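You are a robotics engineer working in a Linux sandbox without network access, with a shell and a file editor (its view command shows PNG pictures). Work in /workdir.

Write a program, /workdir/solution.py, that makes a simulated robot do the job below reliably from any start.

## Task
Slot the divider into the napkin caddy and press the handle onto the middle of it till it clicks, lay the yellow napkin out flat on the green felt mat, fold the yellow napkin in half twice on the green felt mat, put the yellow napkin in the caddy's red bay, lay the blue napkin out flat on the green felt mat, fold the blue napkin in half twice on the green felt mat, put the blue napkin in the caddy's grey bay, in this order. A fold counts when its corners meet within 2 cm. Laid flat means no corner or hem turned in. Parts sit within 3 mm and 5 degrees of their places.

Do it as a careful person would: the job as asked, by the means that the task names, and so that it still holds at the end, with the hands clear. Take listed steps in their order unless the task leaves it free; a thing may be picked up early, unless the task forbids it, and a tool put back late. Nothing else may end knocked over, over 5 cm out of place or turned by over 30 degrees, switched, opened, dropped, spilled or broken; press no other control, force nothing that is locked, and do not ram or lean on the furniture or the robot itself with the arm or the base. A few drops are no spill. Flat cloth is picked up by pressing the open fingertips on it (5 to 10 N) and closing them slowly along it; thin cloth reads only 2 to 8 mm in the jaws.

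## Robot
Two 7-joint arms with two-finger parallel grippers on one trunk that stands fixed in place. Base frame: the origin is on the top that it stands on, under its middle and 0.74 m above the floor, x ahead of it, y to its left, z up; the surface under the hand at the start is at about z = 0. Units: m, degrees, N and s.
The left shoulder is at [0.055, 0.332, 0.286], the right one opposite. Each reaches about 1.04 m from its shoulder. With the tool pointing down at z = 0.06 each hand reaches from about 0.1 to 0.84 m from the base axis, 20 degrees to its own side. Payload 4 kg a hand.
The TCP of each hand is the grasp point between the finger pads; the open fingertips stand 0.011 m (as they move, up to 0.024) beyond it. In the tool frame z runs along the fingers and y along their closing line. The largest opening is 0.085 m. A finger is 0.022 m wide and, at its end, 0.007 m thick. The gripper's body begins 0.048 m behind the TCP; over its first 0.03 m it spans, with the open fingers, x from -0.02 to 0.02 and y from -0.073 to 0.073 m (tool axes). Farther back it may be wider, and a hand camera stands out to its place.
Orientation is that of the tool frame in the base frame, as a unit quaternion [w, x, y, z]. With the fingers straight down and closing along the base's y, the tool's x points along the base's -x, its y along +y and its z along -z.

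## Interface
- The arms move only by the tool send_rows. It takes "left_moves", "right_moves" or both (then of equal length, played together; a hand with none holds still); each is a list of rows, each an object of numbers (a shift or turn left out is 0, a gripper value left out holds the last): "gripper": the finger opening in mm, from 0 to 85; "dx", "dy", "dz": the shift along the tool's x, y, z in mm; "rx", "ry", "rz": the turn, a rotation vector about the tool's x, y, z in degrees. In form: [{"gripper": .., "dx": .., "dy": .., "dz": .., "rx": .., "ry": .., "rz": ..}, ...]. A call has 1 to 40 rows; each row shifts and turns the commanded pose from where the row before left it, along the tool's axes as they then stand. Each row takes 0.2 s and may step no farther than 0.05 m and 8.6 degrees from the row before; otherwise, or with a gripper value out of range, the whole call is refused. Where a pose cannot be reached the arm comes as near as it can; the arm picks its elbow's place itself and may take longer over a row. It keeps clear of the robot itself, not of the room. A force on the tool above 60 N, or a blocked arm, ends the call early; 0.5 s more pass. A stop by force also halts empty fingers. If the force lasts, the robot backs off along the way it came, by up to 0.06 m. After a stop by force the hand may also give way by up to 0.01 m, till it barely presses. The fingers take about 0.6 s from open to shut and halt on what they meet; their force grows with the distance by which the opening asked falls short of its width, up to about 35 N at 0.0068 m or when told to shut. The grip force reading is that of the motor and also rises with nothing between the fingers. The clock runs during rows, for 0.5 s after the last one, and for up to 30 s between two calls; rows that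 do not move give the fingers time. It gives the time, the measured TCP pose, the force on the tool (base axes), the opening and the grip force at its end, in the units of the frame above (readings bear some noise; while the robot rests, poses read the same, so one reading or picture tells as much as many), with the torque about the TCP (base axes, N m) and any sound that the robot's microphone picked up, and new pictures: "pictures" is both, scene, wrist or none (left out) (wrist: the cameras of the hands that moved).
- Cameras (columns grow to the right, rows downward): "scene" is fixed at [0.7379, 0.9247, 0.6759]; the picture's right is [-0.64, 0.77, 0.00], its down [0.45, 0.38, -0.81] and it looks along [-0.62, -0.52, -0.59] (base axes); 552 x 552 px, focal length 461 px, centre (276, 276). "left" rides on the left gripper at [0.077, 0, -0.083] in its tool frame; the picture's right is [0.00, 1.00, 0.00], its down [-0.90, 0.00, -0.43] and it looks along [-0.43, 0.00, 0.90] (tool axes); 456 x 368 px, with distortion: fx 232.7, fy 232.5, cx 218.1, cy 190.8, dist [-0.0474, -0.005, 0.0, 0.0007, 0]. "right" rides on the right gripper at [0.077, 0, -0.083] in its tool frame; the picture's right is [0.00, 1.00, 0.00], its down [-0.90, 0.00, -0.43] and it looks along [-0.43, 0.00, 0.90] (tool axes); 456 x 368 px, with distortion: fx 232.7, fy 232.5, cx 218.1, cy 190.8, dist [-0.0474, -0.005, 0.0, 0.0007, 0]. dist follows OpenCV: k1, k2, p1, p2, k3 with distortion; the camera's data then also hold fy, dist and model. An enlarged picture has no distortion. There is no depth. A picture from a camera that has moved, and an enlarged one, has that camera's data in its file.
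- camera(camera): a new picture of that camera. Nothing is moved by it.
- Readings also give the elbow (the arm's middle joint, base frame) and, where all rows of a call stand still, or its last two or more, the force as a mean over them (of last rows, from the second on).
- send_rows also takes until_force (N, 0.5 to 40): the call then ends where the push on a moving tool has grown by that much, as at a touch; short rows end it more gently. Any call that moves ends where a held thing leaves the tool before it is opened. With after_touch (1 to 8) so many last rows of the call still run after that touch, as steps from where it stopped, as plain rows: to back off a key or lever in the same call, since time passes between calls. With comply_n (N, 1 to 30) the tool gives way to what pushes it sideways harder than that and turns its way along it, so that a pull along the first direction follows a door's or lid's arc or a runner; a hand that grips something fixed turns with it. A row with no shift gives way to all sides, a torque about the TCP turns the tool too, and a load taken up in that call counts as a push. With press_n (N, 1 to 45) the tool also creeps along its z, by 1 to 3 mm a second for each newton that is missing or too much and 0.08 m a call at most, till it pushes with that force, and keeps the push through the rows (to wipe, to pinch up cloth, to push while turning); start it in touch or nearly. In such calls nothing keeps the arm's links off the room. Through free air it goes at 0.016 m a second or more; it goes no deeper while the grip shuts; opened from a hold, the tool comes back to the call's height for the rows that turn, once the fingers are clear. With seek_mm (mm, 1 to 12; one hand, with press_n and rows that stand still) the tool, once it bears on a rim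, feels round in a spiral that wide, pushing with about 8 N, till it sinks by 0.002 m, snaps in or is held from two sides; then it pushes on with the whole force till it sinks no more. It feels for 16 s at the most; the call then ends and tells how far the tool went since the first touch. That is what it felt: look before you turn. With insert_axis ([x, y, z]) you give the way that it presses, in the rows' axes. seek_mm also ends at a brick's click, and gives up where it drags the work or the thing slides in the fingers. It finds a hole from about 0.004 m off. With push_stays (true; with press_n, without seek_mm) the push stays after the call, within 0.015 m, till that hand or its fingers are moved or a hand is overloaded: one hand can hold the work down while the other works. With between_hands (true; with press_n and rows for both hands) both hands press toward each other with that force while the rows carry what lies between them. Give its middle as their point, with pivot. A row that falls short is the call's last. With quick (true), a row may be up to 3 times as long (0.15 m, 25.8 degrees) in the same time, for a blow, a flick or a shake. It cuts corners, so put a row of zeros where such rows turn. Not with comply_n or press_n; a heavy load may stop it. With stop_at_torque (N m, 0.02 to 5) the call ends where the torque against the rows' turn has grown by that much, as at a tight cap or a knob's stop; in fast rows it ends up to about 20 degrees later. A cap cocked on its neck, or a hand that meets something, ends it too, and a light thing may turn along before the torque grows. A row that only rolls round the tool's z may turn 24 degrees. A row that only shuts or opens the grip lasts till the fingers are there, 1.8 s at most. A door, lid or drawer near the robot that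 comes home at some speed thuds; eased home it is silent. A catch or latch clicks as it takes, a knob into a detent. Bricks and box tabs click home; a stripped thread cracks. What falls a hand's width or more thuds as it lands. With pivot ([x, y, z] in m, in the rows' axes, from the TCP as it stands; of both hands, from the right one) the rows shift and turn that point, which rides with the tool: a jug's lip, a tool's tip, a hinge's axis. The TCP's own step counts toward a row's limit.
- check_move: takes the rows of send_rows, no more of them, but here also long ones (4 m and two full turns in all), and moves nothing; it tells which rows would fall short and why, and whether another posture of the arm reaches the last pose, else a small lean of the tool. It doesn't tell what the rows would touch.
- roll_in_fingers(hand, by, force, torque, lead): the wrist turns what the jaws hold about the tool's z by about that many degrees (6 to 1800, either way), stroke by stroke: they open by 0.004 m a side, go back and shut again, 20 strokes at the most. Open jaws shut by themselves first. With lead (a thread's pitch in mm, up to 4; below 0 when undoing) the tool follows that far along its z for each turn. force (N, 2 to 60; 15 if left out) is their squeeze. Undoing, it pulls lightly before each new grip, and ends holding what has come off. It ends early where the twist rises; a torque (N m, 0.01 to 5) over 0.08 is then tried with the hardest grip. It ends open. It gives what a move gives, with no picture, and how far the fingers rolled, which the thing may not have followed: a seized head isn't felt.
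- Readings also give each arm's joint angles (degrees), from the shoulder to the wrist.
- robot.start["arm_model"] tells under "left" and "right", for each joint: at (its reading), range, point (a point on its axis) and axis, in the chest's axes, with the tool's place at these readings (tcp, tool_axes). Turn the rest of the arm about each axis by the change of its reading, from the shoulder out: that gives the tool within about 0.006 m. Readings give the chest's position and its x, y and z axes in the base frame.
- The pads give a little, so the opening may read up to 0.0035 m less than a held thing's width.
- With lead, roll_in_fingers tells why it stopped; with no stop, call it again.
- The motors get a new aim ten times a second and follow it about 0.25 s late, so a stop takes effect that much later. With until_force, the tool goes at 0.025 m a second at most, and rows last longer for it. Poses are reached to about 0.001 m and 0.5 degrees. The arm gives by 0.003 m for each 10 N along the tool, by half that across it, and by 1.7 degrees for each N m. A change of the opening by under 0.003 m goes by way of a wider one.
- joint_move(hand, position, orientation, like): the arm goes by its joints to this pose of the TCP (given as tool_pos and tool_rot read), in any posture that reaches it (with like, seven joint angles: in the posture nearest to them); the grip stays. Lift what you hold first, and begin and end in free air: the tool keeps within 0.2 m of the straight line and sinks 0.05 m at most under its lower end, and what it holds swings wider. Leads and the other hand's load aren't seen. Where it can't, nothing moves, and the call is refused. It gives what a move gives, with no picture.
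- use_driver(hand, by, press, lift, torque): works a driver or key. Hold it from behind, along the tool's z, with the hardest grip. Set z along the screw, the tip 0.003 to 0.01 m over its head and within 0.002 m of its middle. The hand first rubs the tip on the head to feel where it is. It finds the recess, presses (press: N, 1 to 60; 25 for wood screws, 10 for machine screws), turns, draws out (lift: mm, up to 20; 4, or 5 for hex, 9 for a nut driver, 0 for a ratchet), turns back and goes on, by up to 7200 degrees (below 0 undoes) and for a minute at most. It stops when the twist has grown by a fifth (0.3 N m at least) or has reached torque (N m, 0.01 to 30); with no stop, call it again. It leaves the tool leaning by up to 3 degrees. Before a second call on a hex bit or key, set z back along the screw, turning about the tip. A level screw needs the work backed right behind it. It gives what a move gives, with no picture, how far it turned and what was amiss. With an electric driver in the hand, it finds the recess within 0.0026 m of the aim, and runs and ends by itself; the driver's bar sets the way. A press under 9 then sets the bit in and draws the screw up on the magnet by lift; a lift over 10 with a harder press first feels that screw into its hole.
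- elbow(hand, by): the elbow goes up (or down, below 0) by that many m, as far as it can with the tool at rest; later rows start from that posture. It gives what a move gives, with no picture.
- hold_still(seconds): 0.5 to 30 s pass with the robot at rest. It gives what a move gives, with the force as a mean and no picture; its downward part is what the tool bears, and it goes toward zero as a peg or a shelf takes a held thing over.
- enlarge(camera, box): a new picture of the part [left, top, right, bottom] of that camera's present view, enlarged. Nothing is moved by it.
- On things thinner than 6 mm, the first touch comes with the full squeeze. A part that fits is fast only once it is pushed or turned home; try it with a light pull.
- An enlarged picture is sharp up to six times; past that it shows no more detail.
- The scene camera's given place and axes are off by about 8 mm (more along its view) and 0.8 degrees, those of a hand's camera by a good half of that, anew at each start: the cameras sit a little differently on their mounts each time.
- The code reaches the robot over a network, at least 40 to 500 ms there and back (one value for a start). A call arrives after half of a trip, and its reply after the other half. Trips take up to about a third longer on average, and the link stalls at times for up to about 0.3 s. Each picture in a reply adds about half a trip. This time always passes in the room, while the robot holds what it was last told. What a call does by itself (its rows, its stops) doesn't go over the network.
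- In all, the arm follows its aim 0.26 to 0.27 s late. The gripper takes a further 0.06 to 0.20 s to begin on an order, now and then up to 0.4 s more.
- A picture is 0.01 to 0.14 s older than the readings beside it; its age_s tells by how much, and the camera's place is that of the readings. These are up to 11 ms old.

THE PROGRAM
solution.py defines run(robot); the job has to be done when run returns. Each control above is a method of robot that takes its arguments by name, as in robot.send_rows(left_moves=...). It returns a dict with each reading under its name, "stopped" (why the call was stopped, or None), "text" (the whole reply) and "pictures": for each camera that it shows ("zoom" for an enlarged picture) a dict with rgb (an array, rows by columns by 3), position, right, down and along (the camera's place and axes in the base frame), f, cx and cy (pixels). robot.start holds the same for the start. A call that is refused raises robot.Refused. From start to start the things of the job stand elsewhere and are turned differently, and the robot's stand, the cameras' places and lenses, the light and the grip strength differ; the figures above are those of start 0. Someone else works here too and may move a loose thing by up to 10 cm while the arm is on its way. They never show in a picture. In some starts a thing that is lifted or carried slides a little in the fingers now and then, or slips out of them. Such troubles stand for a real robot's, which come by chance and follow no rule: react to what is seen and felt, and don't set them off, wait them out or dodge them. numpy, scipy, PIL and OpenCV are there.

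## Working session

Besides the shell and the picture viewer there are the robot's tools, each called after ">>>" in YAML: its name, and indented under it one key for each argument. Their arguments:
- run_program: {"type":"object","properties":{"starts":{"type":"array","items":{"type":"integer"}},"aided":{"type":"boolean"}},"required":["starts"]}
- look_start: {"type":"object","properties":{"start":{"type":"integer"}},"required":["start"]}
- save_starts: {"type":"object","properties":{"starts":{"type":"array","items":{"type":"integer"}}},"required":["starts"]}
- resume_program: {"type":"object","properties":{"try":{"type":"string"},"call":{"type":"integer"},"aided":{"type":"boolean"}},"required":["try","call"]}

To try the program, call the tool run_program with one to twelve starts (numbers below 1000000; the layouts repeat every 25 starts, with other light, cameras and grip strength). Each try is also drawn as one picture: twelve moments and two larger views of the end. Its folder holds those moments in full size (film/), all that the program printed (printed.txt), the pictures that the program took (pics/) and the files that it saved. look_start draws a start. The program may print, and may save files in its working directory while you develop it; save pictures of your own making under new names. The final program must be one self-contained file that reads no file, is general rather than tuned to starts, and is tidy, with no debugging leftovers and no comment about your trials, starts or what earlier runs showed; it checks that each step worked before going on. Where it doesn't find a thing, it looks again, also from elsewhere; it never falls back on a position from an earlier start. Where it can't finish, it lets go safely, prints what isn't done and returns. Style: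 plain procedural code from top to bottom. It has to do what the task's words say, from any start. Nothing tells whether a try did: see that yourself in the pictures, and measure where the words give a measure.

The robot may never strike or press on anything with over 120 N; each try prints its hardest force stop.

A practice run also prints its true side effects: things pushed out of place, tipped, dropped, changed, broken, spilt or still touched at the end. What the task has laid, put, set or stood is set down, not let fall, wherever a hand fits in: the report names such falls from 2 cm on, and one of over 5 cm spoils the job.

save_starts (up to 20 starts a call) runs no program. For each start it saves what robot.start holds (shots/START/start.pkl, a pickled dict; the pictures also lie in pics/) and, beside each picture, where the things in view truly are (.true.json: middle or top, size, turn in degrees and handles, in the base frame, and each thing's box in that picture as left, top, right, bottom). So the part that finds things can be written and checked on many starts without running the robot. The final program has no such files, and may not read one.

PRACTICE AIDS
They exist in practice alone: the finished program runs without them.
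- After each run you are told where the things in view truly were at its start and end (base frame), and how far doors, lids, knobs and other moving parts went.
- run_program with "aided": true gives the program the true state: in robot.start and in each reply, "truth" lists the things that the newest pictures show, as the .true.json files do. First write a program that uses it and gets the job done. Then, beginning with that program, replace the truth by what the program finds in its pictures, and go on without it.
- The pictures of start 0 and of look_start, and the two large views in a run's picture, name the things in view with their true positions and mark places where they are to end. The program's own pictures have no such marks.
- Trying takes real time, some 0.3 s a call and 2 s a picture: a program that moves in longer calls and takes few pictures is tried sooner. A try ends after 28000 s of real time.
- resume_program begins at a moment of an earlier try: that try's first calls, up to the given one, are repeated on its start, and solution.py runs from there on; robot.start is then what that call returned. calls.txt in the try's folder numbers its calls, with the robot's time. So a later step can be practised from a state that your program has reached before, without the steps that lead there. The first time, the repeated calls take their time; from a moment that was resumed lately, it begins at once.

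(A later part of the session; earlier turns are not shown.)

```bash
cd /workdir && wc -l src/*.py && cat src/10_core.py
```

```text
  403 src/10_core.py
  250 src/20_vision.py
  132 src/30_survey.py
  260 src/40_caddy.py
  117 src/50_cloth.py
  271 src/60_spread.py
  158 src/70_fold.py
   89 src/80_run.py
  104 src/90_dev.py
  121 src/xlib.py
 1905 total
"""Assemble the napkin caddy, then spread, fold and stow the yellow and the blue napkin.

Lengths are in m and angles in degrees, in the robot's base frame. A hand's "stance" is
[x, y, z, yaw, lean_x, lean_y]: the place of its shut fingertips, the heading of its camera side,
and how far the fingers lean from straight down toward x and y. A "pose" is (TCP, rotation matrix).
"""
import cv2
import numpy as np
from scipy import ndimage
from scipy.optimize import least_squares
from scipy.spatial.transform import Rotation

HANDS = ("left", "right")
CAMERAS = ("left", "right", "scene")
OTHER = {"left": "right", "right": "left"}
UPPER_ARM, FOREARM, WRIST_TO_TCP, TCP_TO_TIP = 0.4208, 0.3143, 0.3095, 0.024
GIVE = np.array([0.00015, 0.00015, 0.0003])
CAMERA_AT = np.array([0.077, 0.0, -0.083])
CAMERA_AXES = np.array([[0, 1, 0], [-0.903, 0, -0.4296], [-0.4296, 0, 0.903]])
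REST = {"left": np.array([0.2, 0.72, 0.22, 0, 0, 0]), "right": np.array([0.35, -0.1, 0.22, 60, 0, 0])}
# Balls that cover a hand: x, y, z in the tool frame, and radius.
HAND_BALLS = np.array([
    [0, 0, 0.005, 0.022], [0, 0.02, -0.02, 0.026], [0, -0.02, -0.02, 0.026],
    [0, 0.042, -0.057, 0.028], [0, -0.042, -0.057, 0.028], [0, 0, -0.11, 0.046], [-0.032, 0, -0.09, 0.03],
    [0.079, 0, -0.089, 0.027], [0.06, 0.025, -0.14, 0.029], [0.06, -0.025, -0.14, 0.029],
    [0, 0, -0.16, 0.043], [0, 0, -0.21, 0.043], [0, 0, -0.26, 0.048], [0, 0, -0.31, 0.058]])
UP = np.array([0.0, 0.0, 1.0])
MAT_TOP = 0.003

# The robot, its last reply, the poses it was last told, and what has been measured so far.
STATE = {}


class Setback(Exception):
    """A step did not work out; the caller looks again or gives up."""


# ---------------------------------------------------------------- geometry

def unit(vector):
    return np.asarray(vector, float) / max(np.linalg.norm(vector), 1e-12)


def heading(vector):
    return float(np.degrees(np.arctan2(vector[1], vector[0])))


def toward(angle):
    return np.array([np.cos(np.radians(angle)), np.sin(np.radians(angle))])


def wrap(angle, period=360):
    return (angle + period / 2) % period - period / 2


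def turn(axes, angles):
    return Rotation.from_euler(axes, angles, degrees=True).as_matrix()


def joined(pose, inner):
    """The pose that is given as inner in the axes of pose."""
    return pose[0] + pose[1] @ inner[0], pose[1] @ inner[1]


def inverse(pose):
    return -pose[1].T @ pose[0], pose[1].T


def stance(xy, z, yaw, lean=(0, 0)):
    return np.array([xy[0], xy[1], z, yaw, lean[0], lean[1]], float)


def at_height(s, z):
    return np.r_[s[:2], z, s[3:]]


def pose_of(stances):
    s = np.asarray(stances, float)
    zero = np.zeros(s.shape[:-1])
    lean = Rotation.from_rotvec(np.stack([s[..., 5], -s[..., 4], zero], -1), degrees=True)
    yaw = Rotation.from_rotvec(np.stack([zero, zero, s[..., 3]], -1), degrees=True)
    rot = (lean * yaw).as_matrix() * [1, -1, -1]
    return s[..., :3] - TCP_TO_TIP * rot[..., 2], rot


def stance_of(pose):
    pos, rot = pose
    lean = unit(rot[:2, 2]) * np.degrees(np.arccos(np.clip(-rot[2, 2], -1, 1)))
    upright = Rotation.from_rotvec([-lean[1], lean[0], 0], degrees=True).as_matrix() @ rot
    return np.r_[pos + TCP_TO_TIP * rot[:, 2], heading(upright[:, 0]), lean]


def drawn_back(s, by):
    """A stance shifted back along the fingers."""
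    return np.r_[s[:3] - by * pose_of(s)[1][:, 2], s[3:]]


# ---------------------------------------------------------------- model of the arms

def solve_arm(hand, pos, rot):
    """Elbow-up joint angles (without the third joint), elbows and wrists for arrays of poses."""
    shoulder = STATE["shoulder"][hand]
    wrist = pos - WRIST_TO_TCP * rot[:, :, 2]
    w = wrist - shoulder
    azimuth = np.arctan2(w[:, 1], w[:, 0])
    bend = np.arccos(np.clip(((w ** 2).sum(1) - UPPER_ARM ** 2 - FOREARM ** 2) / (2 * UPPER_ARM * FOREARM), -1, 1))
    pitch = (np.arctan2(np.hypot(w[:, 0], w[:, 1]), w[:, 2])
             - np.arctan2(FOREARM * np.sin(bend), UPPER_ARM + FOREARM * np.cos(bend)))
    elbow = shoulder + UPPER_ARM * np.c_[np.sin(pitch) * np.cos(azimuth), np.sin(pitch) * np.sin(azimuth), np.cos(pitch)]
    m = Rotation.from_euler("ZY", np.c_[azimuth, pitch + bend]).inv().as_matrix() @ rot * [-1, -1, 1]
    joints = np.c_[azimuth, pitch, bend, np.arctan2(m[:, 1, 2], m[:, 0, 2]),
                   np.arccos(np.clip(m[:, 2, 2], -1, 1)), np.arctan2(m[:, 2, 1], -m[:, 2, 0])]
    return np.degrees(joints), elbow, wrist


def poses_of_joints(hand, joints):
    upper = turn("ZY", joints[:, :2])
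    fore = turn("ZY", np.c_[joints[:, 0], joints[:, 1] + joints[:, 2]])
    rot = fore @ turn("ZYZ", joints[:, 3:]) * [-1, -1, 1]
    reach = UPPER_ARM * upper[:, :, 2] + FOREARM * fore[:, :, 2] + WRIST_TO_TCP * rot[:, :, 2]
    return STATE["shoulder"][hand] + reach, rot


def joints_at(hand, pose):
    return solve_arm(hand, pose[0][None], pose[1][None])[0][0]


def clearance(points):
    """How far points are from the caddy and what stands in it."""
    return np.min([np.ones(points.shape[:-1])] + [np.linalg.norm(np.maximum(np.abs((points - middle) @ axes) - half, 0), axis=-1)
                                                  for middle, axes, half in STATE["obstacles"]], 0)


def arm_body(hand, pos, rot):
    """For arrays of poses: the balls that cover the arm (centres, radii), its ease, and its joint angles.

    Ease is the least margin to a joint's end, the robot's columns, the table and the caddy:
    below 0 a pose is out of the question, from 1 on it is comfortable.
    """
    pos, rot = np.reshape(pos, (-1, 3)), np.reshape(rot, (-1, 3, 3))
    q, elbow, wrist = solve_arm(hand, pos, rot)
    shoulder = STATE["shoulder"][hand]
    grip = pos[:, None] + np.einsum("nij,kj->nki", rot, HAND_BALLS[:, :3])
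    links = [wrist + (elbow - wrist) * k for k in (0.2, 0.4, 0.6, 0.8, 1)]
    links += [elbow + (shoulder - elbow) * k for k in (0.2, 0.4, 0.6, 0.8)]
    centres = np.concatenate([grip, np.stack(links, 1)], 1)
    radii = np.r_[HAND_BALLS[:, 3], 0.05, 0.05, 0.05, 0.058, 0.068, 0.058, 0.055, 0.055, 0.06]
    outer, size = centres[:, :-5], radii[:-5]
    posts = [(s[:2], low, high, r) for s in STATE["shoulder"].values() for low, high, r in ((0, 0.3, 0.047), (0.27, 0.3, 0.066))]
    posts += [((0, 0), 0, 0.09, 0.05), ((-0.01, 0), 0, 2, 0.035)]
    gap, wide = np.full(len(pos), 1.0), size + 0.008 * (np.arange(len(size)) < 5)
    for xy, low, high, radius in posts:
        beyond = outer[..., 2] - np.clip(outer[..., 2], low, high)
        gap = np.minimum(gap, (np.hypot(np.linalg.norm(outer[..., :2] - xy, axis=2), beyond) - wide - radius).min(1))
    over_table = np.linalg.norm(np.maximum(outer[..., ::2] - (STATE["front"], 0), 0), axis=-1)
    room = (np.minimum(over_table, clearance(outer)) - size)[:, 3:].min(1)
    ease = np.min([(q[:, 1] - 2) / 5, (143 - q[:, 2]) / 6, (q[:, 2] - 18) / 20, (135 - abs(q[:, 3])) / 40, (q[:, 4] - 5) / 14,
                   (113 - q[:, 4]) / 10, (168 - abs(q[:, 5])) / 25, (165 - abs(q[:, 0])) / 10,
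                   (np.linalg.norm((wrist - shoulder)[:, :2], axis=1) - 0.14) / 0.06,
                   (gap - 0.014) / 0.016, (room - 0.002) / 0.01], 0)
    return centres, radii, ease, q


def gap_between(body, other):
    return (np.linalg.norm(body[0][:, :, None] - other[0][:, None], axis=3) - body[1][:, None] - other[1]).min((1, 2))


def ease_of(tracks):
    """The least ease along tracks of poses that are played together; a hand without a track holds still."""
    bodies = {hand: arm_body(hand, *tracks.get(hand, STATE["aim"][hand])) for hand in HANDS}
    if any(np.abs(np.diff(bodies[hand][3], axis=0)).max(initial=0) > 90 for hand in tracks):
        return -1.0
    margins = [bodies[hand][2] for hand in tracks] + [(gap_between(*bodies.values()) - 0.008) / 0.025]
    # A track may begin in a tight spot as long as it gets no tighter.
    return min(m.min() if m[0] > 0.1 or len(m) == 1 else m.min() - m[0] + 0.1 for m in margins)


# ---------------------------------------------------------------- moving

def measured(hand):
    w, x, y, z = STATE["reply"][hand + "_tool_rot"]
    return np.array(STATE["reply"][hand + "_tool_pos"]), Rotation.from_quat([x, y, z, w]).as_matrix()


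def opening(hand):
    return STATE["reply"][hand + "_grip_width"]


def force_on(hand):
    return np.array(STATE["reply"].get(hand + "_mean force", STATE["reply"][hand + "_contact_force"]))


def present(hand, near_yaw=0.0):
    s = stance_of(STATE["aim"][hand])
    s[3] = near_yaw + wrap(s[3] - near_yaw)
    return s


def send(rows, **options):
    """Send rows ({hand: list}). After a stop or a press, the hands' aims are where they have got to."""
    STATE["reply"] = STATE["robot"].send_rows(**{hand + "_moves": rows[hand] for hand in rows}, **options)
    STATE["heard"] += str(STATE["reply"].get("heard", ""))
    STATE["grip"].update({hand: row["gripper"] for hand in rows for row in rows[hand] if "gripper" in row})
    if STATE["reply"]["stopped"] or "press_n" in options:
        for hand in rows:
            pos, rot = measured(hand)
            STATE["aim"][hand] = pos - rot @ (GIVE * (STATE["reply"][hand + "_contact_force"] @ rot)), rot
    return STATE["reply"]["stopped"]


def set_grip(hands, mm, wait=1):
    send({hand: [{"gripper": float(mm)}] + [{"dz": 0.0}] * wait for hand in hands})


def pause(hands, count=3):
    send({hand: [{"dz": 0.0}] * count for hand in hands})


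def play(tracks, step=0.04, grip=None, settle=2, **options):
    """Follow finely sampled tracks of poses, easing in and out. Gives True if a touch ended the move.

    grip is an opening in mm, or a first and a last one.
    """
    cost = np.max([np.maximum(np.linalg.norm(np.diff(pos, axis=0), axis=1) / step,
                              Rotation.from_matrix(rot[:-1].transpose(0, 2, 1) @ rot[1:]).magnitude() / np.radians(7.5))
                   for pos, rot in tracks.values()], 0)
    progress = np.r_[0, np.cumsum(cost + 1e-9)]
    ramp = [0.25, 0.6] if step > 0.006 else []
    speeds = np.array(ramp + [1.0] * int(max(1, np.ceil(progress[-1] - 2 * sum(ramp)))) + ramp[::-1])
    marks = np.interp(np.cumsum(speeds) / speeds.sum() * progress[-1], progress, np.arange(len(progress)))
    rows = {}
    for hand, (pos, rot) in tracks.items():
        p, r = STATE["aim"][hand]
        rows[hand] = []
        for mark in marks:
            i = min(int(mark), len(pos) - 2)
            p_next = pos[i] + (mark - i) * (pos[i + 1] - pos[i])
            r_next = rot[i] @ (Rotation.from_matrix(rot[i].T @ rot[i + 1]) ** (mark - i)).as_matrix()
            change = np.r_[r.T @ (p_next - p) * 1000, Rotation.from_matrix(r.T @ r_next).as_rotvec(degrees=True)]
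            rows[hand].append(dict(zip(("dx", "dy", "dz", "rx", "ry", "rz"), change.tolist())))
            if grip is not None:
                rows[hand][-1]["gripper"] = round(float(np.interp(mark, (0, len(pos) - 1), np.resize(grip, 2))), 1)
            p, r = p_next, r_next
        rows[hand] += [{"dz": 0.0}] * settle
    for first in range(0, len(marks) + settle, 40):
        stopped = send({hand: rows[hand][first:first + 40] for hand in rows}, **options)
        if stopped and "until_force" in options and "as much as was asked" in stopped:
            return True
        if stopped and "left the tool" in stopped and all(STATE["grip"][hand] > 0 for hand in tracks):
            # Cloth that only lay against the open fingers has come away from them.
            done = sum(np.linalg.norm(pos[:-1] - STATE["aim"][hand][0], axis=1) for hand, (pos, _) in tracks.items()).argmin()
            return play({hand: (pos[done:], rot[done:]) for hand, (pos, rot) in tracks.items()}, step, None, settle, **options)
        if stopped:
            raise Setback(stopped)
    for hand, (pos, rot) in tracks.items():
        if np.linalg.norm(measured(hand)[0] - pos[-1]) > (0.012 if settle else 0.025):
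            STATE["aim"].update({moved: measured(moved) for moved in tracks})
            raise Setback(f"the {hand} hand fell short of its aim")
        p, r = measured(hand)
        trust = 0.3 if settle else 0.0
        STATE["aim"][hand] = pos[-1] + trust * (p - pos[-1]), rot[-1] @ (Rotation.from_matrix(rot[-1].T @ r) ** trust).as_matrix()
    return False


def track_through(stances, samples=12):
    stances = np.array(stances)
    marks = np.linspace(0, len(stances) - 1, samples * (len(stances) - 1) + 1)
    return pose_of(np.stack([np.interp(marks, np.arange(len(stances)), column) for column in stances.T], 1))


def move(ways, **options):
    """Go in straight lines through stances ({hand: list}), both hands in step."""
    tracks = {hand: track_through([present(hand, way[0][3]), *way]) for hand, way in ways.items()}
    if ease_of(tracks) < -0.25:
        raise Setback("no clear way for the arms")
    return play(tracks, **options)


def shift(hands, offset, **options):
    return move({hand: [present(hand) + np.r_[offset, 0, 0, 0]] for hand in hands}, **options)


def travel(goals, **options):
    """Bring hands to stances through free air, by the joints, on a way that keeps the arms apart."""
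    now = {hand: joints_at(hand, STATE["aim"][hand]) for hand in goals}
    end = {hand: joints_at(hand, pose_of(goals[hand])) for hand in goals}
    floor = {hand: min(present(hand)[2], goals[hand][2], 0.11) - 0.012 for hand in goals}
    routes = {}
    for hand in goals:
        a, b, rest = now[hand], end[hand], joints_at(hand, pose_of(REST[hand]))
        a_high, b_high = (joints_at(hand, pose_of(at_height(s, max(s[2], 0.17)))) for s in (present(hand), goals[hand]))
        routes[hand] = []
        for way in ([a, b], [a, a_high, b_high, b], [a, rest, rest, b]):
            for timing in ((0, 1), (0, 0.55), (0.45, 1)):
                marks = np.interp(np.linspace(0, 1, 97), timing, (0, len(way) - 1))
                track = poses_of_joints(hand, np.stack([np.interp(marks, range(len(way)), j) for j in np.array(way).T], 1))
                tips = track[0] + TCP_TO_TIP * track[1][:, :, 2]
                if tips[:, 2].min() > floor[hand] and clearance(tips).min() > min(0.025, *(0.7 * clearance(tips[[0, -1]]))):
                    routes[hand].append(track)
    best, best_ease = None, 0.0
    for choice in sorted(np.ndindex(*[len(r) for r in routes.values()]), key=sum):
        tracks = {hand: routes[hand][i] for hand, i in zip(routes, choice)}
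        ease = min(ease_of(tracks), 0.6)
        if ease > best_ease + (0.1 if best else 0):
            best, best_ease = tracks, ease
        if best_ease >= 0.5:
            break
    if best is None:
        raise Setback("no clear way for the arms")
    play(best, **options)
    for hand in goals:
        if np.linalg.norm(STATE["reply"][hand + "_elbow"] - solve_arm(hand, *best[hand])[1][-1]) > 0.11:
            STATE["reply"] = STATE["robot"].elbow(hand=hand, by=0.15)


def easiest(hand, stances, costs, other=None):
    """The stance that is cheapest and comfortable, with the other hand where it is or at the given stance."""
    body = arm_body(hand, *pose_of(stances))
    other_pose = STATE["aim"][OTHER[hand]] if other is None else pose_of(other)
    ease = np.minimum(body[2], (gap_between(body, arm_body(OTHER[hand], *other_pose)) - 0.008) / 0.025)
    way = np.abs(body[3] - joints_at(hand, STATE["aim"][hand])).max(1)
    total = np.where(ease > 0.1, np.array(costs) + 2 * np.maximum(1 - ease, 0) + way / 300, np.inf)
    if not np.isfinite(total.min()):
        raise Setback(f"out of the {hand} hand's reach")
    return np.array(stances[int(total.argmin())])


def variants(wanted, slack):
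    """Stances near a wanted one, with their departures from it and what these cost.

    slack tells how many degrees matter little: of twist, of lean about the closing line, and of lean along it.
    """
    steps = [np.linspace(-2, 2, count) if amount else [0] for amount, count in zip(slack, (5, 11, 7))]
    units = np.array(np.meshgrid(*steps)).reshape(3, -1).T
    away = units * slack
    yaw = wanted[3] + away[:, 0]
    lean = wanted[4:] + away[:, 1:2] * toward(yaw).T + away[:, 2:] * toward(yaw + 90).T
    stances = np.c_[np.tile(wanted[:3], (len(away), 1)), yaw, lean]
    if wanted[2] <= MAT_TOP:
        # On the table it is the fingertips' lower edge, not their middle, that has to be at the place.
        across = pose_of(stances)[1][:, :, 0]
        stances[:, :3] += 0.009 * np.clip(across[:, 2:] / 0.17, -1, 1) * across
    return stances, away, (units ** 2).sum(1)


def cheapest_chain(stages, extra):
    """One variant from each stage, so that their costs and the changes between them add up to the least."""
    total, pointers = stages[0]["cost"] + extra[0], []
    for stage, more in zip(stages[1:], extra[1:]):
        through = total[:, None] + stage["change"]
        pointers.append(through.argmin(0))
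        total = through.min(0) + stage["cost"] + more
    chain = [int(total.argmin())]
    for pointer in pointers[::-1]:
        chain.insert(0, int(pointer[chain[0]]))
    return chain, total.min()


def fit_ways(wanted, slacks, flips=(0, 180)):
    """Twist and lean the wanted stances ({hand: list}) till the arms can pass through them in step.

    A flip turns a hand about its fingers for the whole way; a hand without stances is at rest.
    Gives the cost and the ways, or (inf, None).
    """
    def strain(ease):
        return 3 * np.clip(1 - ease, 0, 1) ** 2 + 30 * np.maximum(0.2 - ease, 0)

    def stages_of(hand, flip):
        stages = []
        for s, slack in zip(wanted[hand], slacks):
            stances, away, cost = variants(s + [0, 0, 0, flip, 0, 0], slack)
            centres, radii, ease, joints = arm_body(hand, *pose_of(stances))
            for body in resting:
                ease = np.minimum(ease, (gap_between((centres, radii), body) - 0.008) / 0.025)
            keep = ease >= min(0, ease.max())
            stage = {"stances": stances[keep], "away": away[keep], "joints": joints[keep], "body": (centres[keep], radii),
                     "cost": (cost + strain(ease))[keep]}
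            if stages:
                stage["change"] = (((stages[-1]["away"][:, None] - stage["away"]) / 25) ** 2).sum(2) + (
                    np.abs(stages[-1]["joints"][:, None] - stage["joints"]).max(2) / 70) ** 4
            stages.append(stage)
        return stages

    resting = [arm_body(hand, *pose_of(REST[hand])) for hand in HANDS if hand not in wanted]
    options = {hand: [stages_of(hand, flip) for flip in flips] for hand in wanted}
    best = np.inf, None
    for choice in np.ndindex(*[len(flips)] * len(wanted)):
        stages = {hand: options[hand][i] for hand, i in zip(wanted, choice)}
        chains = {hand: cheapest_chain(stages[hand], [0] * len(slacks)) for hand in wanted}
        if sum(cost for _, cost in chains.values()) > best[0]:
            continue
        for hand, weight in zip(HANDS * 3, (0.03, 0.1, 0.3, 1, 1, 1)) if len(wanted) == 2 else ():
            others = [(stage["body"][0][i:i + 1], stage["body"][1]) for stage, i in zip(stages[OTHER[hand]], chains[OTHER[hand]][0])]
            chains[hand] = cheapest_chain(stages[hand], [weight * strain((gap_between(stage["body"], other) - 0.008) / 0.025)
                                                         for stage, other in zip(stages[hand], others)])
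        ways = {hand: [stage["stances"][i] for stage, i in zip(stages[hand], chains[hand][0])] for hand in wanted}
        cost = sum(cost for _, cost in chains.values())
        bodies = [arm_body(hand, *track_through(way, 6)) for hand, way in ways.items()]
        if cost < best[0] and min(body[2].min() for body in bodies) > -0.1 and gap_between(*bodies, *resting).min() > 0.008:
            best = cost, ways
    return best
```

```bash
cd /workdir && cat src/70_fold.py src/80_run.py
```

```text
# ---------------------------------------------------------------- folding

# How a napkin that hangs by its middle line is laid down: the fingertips' way from where its hems end up, and their height.
FOLDING_ARC = [(-0.06, 0.125), (0, 0.107), (0.05, 0.082), (0.09, 0.045), (0.116, 0.014), (0.146, 0.014), (0.146, 0.07)]
# How a folded napkin is drawn into its bay and left: the fingertips' way from the bay's middle, their height, and the fingers' pitch.
STOWING_ARC = [(-0.125, 0.2, 0), (-0.125, 0.13, 0), (-0.05, 0.1, 10), (0.003, 0.06, 18), (0.039, 0.018, 18), (0.043, 0.05, 12), (0.043, 0.12, 0)]
# How much the fingers take of the doubled napkin's end, and how far the quartered one is pushed out over the table's edge.
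END_DEPTH, OVERHANG = 0.052, 0.04


def planned(*request):
    cost, ways = fit_ways(*request)
    dev_log("plan", sys._getframe(1).f_code.co_name, cost, *[np.round(np.array(w)[[0, 3, -3], 3:]).astype(int).tolist() for w in (ways or {}).values()])  # DEV
    if cost > 100:
        raise Setback("the napkin or its place is out of reach")
    return ways


def rectangle_of(napkin, course):
    """The middle, heading and half sizes (along and across that heading) of the rectangle that fits the outline."""
    line = napkin["outline"][::2]
    middle, _, angle = cv2.minAreaRect((line * 1000).astype(np.float32))
    middle, course = np.array(middle) / 1000, course + wrap(angle - course, 90)

    def misses(x):
        return (np.abs((line - x[:2]) @ turn("z", 500 * x[2])[:2, :2]) - x[3:]).max(1)

    half = np.abs((line - middle) @ turn("z", course)[:2, :2]).max(0)
    x = least_squares(misses, np.r_[middle, course / 500, half], loss="soft_l1", f_scale=0.002).x
    return x[:2], 500 * x[2], x[3:]


def lies_folded(napkin, folds):
    """Whether the outline is that of a napkin that is folded so many times, edge on edge."""
    middle, course, half = rectangle_of(napkin, 90)
    corners = middle + (half * [[1, 1], [-1, 1], [-1, -1], [1, -1]]) @ turn("z", course)[:2, :2].T
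    gap = np.linalg.norm(np.linspace(corners, np.roll(corners, -1, 0), 12).reshape(-1, 1, 2) - napkin["outline"], axis=2).min(1).max()
    dev_log("NOTE", "rect", folds, *(2000 * half).round().astype(int), "g%d" % (1000 * gap))  # DEV
    return gap < 0.018 and np.abs(half - (SIDE / 2 / folds, SIDE / 4)).max() < 0.007


def first_fold(square):
    """Lift the flat napkin by its middle line and lay it down doubled, with the fold toward +x."""
    middle, line = square.mean(0) + (0.002, 0), 90 + wrap(heading(square[1] - square[0]), 90)
    hem = np.array([min(STATE["mat"][0][0] + 0.036, 0.265), STATE["mat"][0][1] - 0.012])
    places = [(middle, MAT_TOP, line), (middle, 0.07, line), (middle, 0.145, line)] + [(hem + (ahead, 0), z, 90) for ahead, z in FOLDING_ARC]
    wanted = {hand: [stance(xy + sign * (SIDE / 2 - (0.019 if i else 0.017)) * toward(yaw), z, yaw) for i, (xy, z, yaw) in enumerate(places)]
              for hand, sign in zip(HANDS, (1, -1))}
    ways = planned(wanted, [(0, 15, 0), (5, 15, 10)] + [(10, 20, 20)] * 4 + [(8, 20, 15), (5, 20, 10), (8, 20, 10), (8, 20, 15)])
    pinch(ways, 50)
    move(stages(ways, 1, 4), step=0.02)
    check_hold(HANDS)
    move(stages(ways, 4, -2), step=0.015)
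    check_hold(HANDS)
    let_go(stages(ways, -2))
    return hem + (0.066, 0)


def take_end(ways, out):
    """One fingertip holds the cloth down while the other slides in on the mat and gathers both layers of the end against it."""
    width = 1000 * END_DEPTH + 6
    touch_down(ways, width, 8)
    step = STATE["aim"]["left"][1].T @ np.r_[-out, 0] * (width / 2 - 3) / 8
    rows = [dict(zip(("gripper", "dx", "dy", "dz"), (float(mm), *step.tolist()))) for mm in np.linspace(width, 0, 9)[1:]]
    dev_log("NOTE", "share", round(1000 * (STATE["reply"]["left_ft_torque"][0] - 0.018 * force_on("left")[1]) / force_on("left")[2]))  # DEV
    send({"left": rows + [{"dz": 0.0}] * 3}, press_n=8)
    dev_snap("shut", present("left")[:3] + 0.01 * UP, 0.08)  # DEV
    check_hold(ways)


def second_fold(middle, course, half):
    """Take the doubled napkin's end toward +y and turn it over onto the other end."""
    out, arm = toward(course), half[0] - END_DEPTH
    arc = [(half[0] + (0.006 - END_DEPTH) / 2, z, -3.4) for z in (MAT_TOP, 0.07)]
    arc += [(0.75 * arm, 0.45 * arm, -15), (0.1 * arm, 0.9 * arm, -5), (-0.55 * arm, 0.75 * arm, 10), (0.005 - arm, 0.04, 10),
            (-0.005 - arm, 0.022, 10), (-0.025 - arm, 0.018, 0), (-0.085 - arm, 0.014, -5), (-0.09 - arm, 0.07, 0)]
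    ways = planned({"left": [stance(middle + s * out, z, course + 90, pitch * out) for s, z, pitch in arc]},
                   [(0, 5, 0), (5, 10, 5)] + [(0, 6, 8)] * 5 + [(0, 5, 0)] * 2 + [(0, 6, 8)])
    take_end(ways, out)
    move(stages(ways, 2, -3), step=0.015)
    dev_log("NOTE", "W", opening("left"))  # DEV
    check_hold(ways)
    let_go(stages(ways, -3), 50)
    return middle - half[0] / 2 * out


# ---------------------------------------------------------------- stowing

def push_to_edge(middle, course, half):
    """Push the folded napkin along the table till its first fold juts out over the front edge. Gives that point of the edge."""
    start, edge = middle - (half[1] + 0.014) * toward(course - 90), np.array([STATE["front"], middle[1]])
    end = edge + (OVERHANG - 2 * half[1], 0)
    stops = ((start, 0.06, course - 90), (start, MAT_TOP, course - 90), (end, MAT_TOP, 0), (end - (0.03, 0), 0.06, 0))
    if end[0] - start[0] > 0.022:
        slide([fit_ways({"left": [stance(xy, z, yaw, -20 * toward(yaw)) for xy, z, yaw in stops]}, [(0, 5, 0)] * 4)], 5, 70)
    dev_snap("pushed", np.r_[edge - (0.03, 0), 0.0], 0.1)  # DEV
    return edge


def lift_from_edge(edge):
    """Reach under the part that juts out, so as to take all four layers as they lie, and lift the napkin."""
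    def by_lower_tip(x, z, mm):
        lower = stance(edge + (x, 0), z, 90, (-40, 0))
        return drawn_back(lower - np.r_[pose_of(lower)[1][:, 1], 0, 0, 0] * mm / 2000, -0.013 * (mm / 85) ** 2)

    wanted = [by_lower_tip(*place) for place in ((0.06, 0.05, 80), (0.06, -0.035, 80), (0.01, -0.035, 80), (0.008, 0.004, 80), (0.008, 0.004, 0))]
    wanted += [stance(edge + (x, 0), z, 90, (pitch, 0)) for x, z, pitch in ((-0.015, 0.05, -35), (-0.06, 0.1, -15), (-0.09, 0.13, 0), (-0.1, 0.19, 0))]
    ways = planned({"left": wanted}, [(0, 0, 0)] * 5 + [(5, 5, 8)] * 4)
    travel({"left": ways["left"][0]}, grip=80, settle=0)
    move(stages(ways, 1, 4), step=0.012)
    move(stages(ways, 4, 5), step=0.005, grip=(80, 0), settle=3)
    check_hold(ways)
    move(stages(ways, 5), step=0.015)
    check_hold(ways)


def bay_of(colour):
    """The middle of a napkin's bay, and the way along the divider that leads away from the robot."""
    middle, axes = STATE["caddy"]
    return middle[:2] + (1 if colour == "yellow" else -1) * BAY_MIDDLE * axes[:2, 0], np.sign(axes[1, 1]) * axes[:2, 1]


def plan_stowing(colour, flips):
    bay, out = bay_of(colour)
    return planned({"left": [stance(bay + s * out, z, heading(out) + 90, -pitch * out) for s, z, pitch in STOWING_ARC]},
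                   [(5, 10, 16)] * 3 + [(0, 6, 10)] * 4, flips)


def stow(colour, rectangle):
    """Lift the folded napkin, draw it in over the caddy's rim and lay it on the bay's floor."""
    lift_from_edge(push_to_edge(*rectangle))
    above = plan_stowing(colour, (0, 180))["left"][0]
    travel({"left": above}, step=0.025, settle=4)
    dev_snap("hang", present("left")[:3] - 0.07 * UP, 0.13); dev_log("NOTE", "H", dev_pairs(colour)[-1], opening("left")); dev_mark("hang")  # DEV
    check_hold(["left"])
    refind_caddy([close_up("scene", corners_of(STATE["caddy"], CADDY_HALF + 0.03)), snapshot("left")])
    ways = plan_stowing(colour, [180 * (abs(wrap(above[3])) < 90)])
    move(stages(ways, 0, -2), step=0.015)
    check_hold(ways)
    let_go(stages(ways, -2))


def look_into_bay(colour):
    """What lies of the napkin on its bay's floor, or None."""
    bay = bay_of(colour)[0]
    floor = corners_of((np.r_[bay, FLOOR], STATE["caddy"][1]), np.array([BAY_HALF - 0.002, BAY_HALF - 0.002, 0]))
    look_down("left", bay, 0.32)
    return napkin_in(close_up("left", square_round(bay, 0.1, FLOOR)), colour, bay, 0.2, FLOOR + 0.004, floor)


def fetch_back(napkin):
    """Take a napkin that lies untidily in its bay out again. Gives its middle and the way it trails."""
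    cost, act = min((plan_trail("left", {"grasp": napkin["middle"], "inward": toward(yaw)}) for yaw in (0, -90, 180)), key=lambda plan: plan[0])
    if cost > 100:
        raise Setback("the napkin in the bay is out of reach")
    return act()


# ---------------------------------------------------------------- the job

def clear_hands():
    """Set down over the table what the hands hold, let go of it, and lift them."""
    holding = [hand for hand in HANDS if STATE["grip"][hand] == 0 and opening(hand) > 0.0005]
    back = max([0] + [present(hand)[0] - STATE["mat"][0][0] - 0.1 for hand in holding if present(hand)[2] > 0.05])
    if back > 0 and STATE["fitted"] == 2:
        play({hand: track_through([present(hand), present(hand) - [back, 0, 0, 0, 0, 0]]) for hand in HANDS}, step=0.02)
    if holding:
        play({hand: track_through([present(hand), at_height(present(hand), min(0.015, present(hand)[2]))]) for hand in holding},
             step=0.005, until_force=6)
    for hand in HANDS:
        if STATE["grip"][hand] == 0:
            set_grip([hand], min(85, 1000 * opening(hand) + 25))
    play({hand: track_through([present(hand), at_height(present(hand), max(0.13, present(hand)[2]))]) for hand in HANDS}, step=0.02)


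def attempt(step, *arguments):
    """What a step gives, or None if it meets a setback; then the hands let go."""
    try:
        return step(*arguments)
    except (Setback, STATE["robot"].Refused) as setback:
        dev_error()  # DEV
        print("Setback:", setback)
    for _ in range(3):
        try:
            clear_hands()
            break
        except (Setback, STATE["robot"].Refused) as setback:
            dev_error()  # DEV
            print("Setback while letting go:", setback)
    return None


def succeeds(step, *arguments):
    """Try a step a few times, each time from a new look."""
    return any(attempt(lambda: step(*arguments) or True) for _ in range(5))


def advance(colour, memory):
    """Look at a napkin and do what comes next for it. Gives True once it lies folded in its bay."""
    DEV["colour"] = colour  # DEV
    if memory["stage"] == 3:
        napkin = look_into_bay(colour)
        dev_bay(colour, napkin)  # DEV
        if napkin is not None and lies_folded(napkin, 2):
            return True
        memory["near"], memory["trailed"] = (None, None) if napkin is None else fetch_back(napkin)
        memory.update(stage=2, slides=0)
    near, memory["near"] = memory["near"], None
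    napkin = look_at_napkin(colour, near)
    memory["near"] = napkin["middle"]
    dev_look(colour, napkin, memory)  # DEV
    if memory["stage"] >= 2 and lies_folded(napkin, 2):
        memory["stage"] = 3
        stow(colour, rectangle_of(napkin, 90))
    elif memory["stage"] >= 1 and lies_folded(napkin, 1):
        memory["stage"] = 2
        memory["near"] = second_fold(*rectangle_of(napkin, 90))
    else:
        memory["stage"] = 0
        square = flatten_once(napkin, memory)
        if square is not None:
            memory["stage"] = 1
            memory["near"] = first_fold(square)
    return False


def fold_and_stow(colour):
    memory = {"stage": 0, "near": None, "trailed": None, "missed": [], "tried": [], "slides": 0}
    memory = STATE.setdefault("memory " + colour, memory)  # DEV
    return any(attempt(advance, colour, memory) for _ in range(60))


def run(robot):
    begin(robot)
    steps = [("find the mat and the caddy", succeeds, survey), ("slot in the divider", succeeds, slot_divider),
             ("press on the handle", succeeds, press_handle)]
    steps += [(f"lay out, fold and stow the {colour} napkin", fold_and_stow, colour) for colour in NAPKINS]
    for i, (_, do, what) in enumerate(steps):
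        if not do(what):
            print("Not done:", "; ".join(name for name, _, _ in steps[i:]))
            break
        dev_mark("step%d" % i)  # DEV
    else:
        print("The caddy is assembled and both napkins lie folded in their bays.")
    attempt(travel, REST)
```

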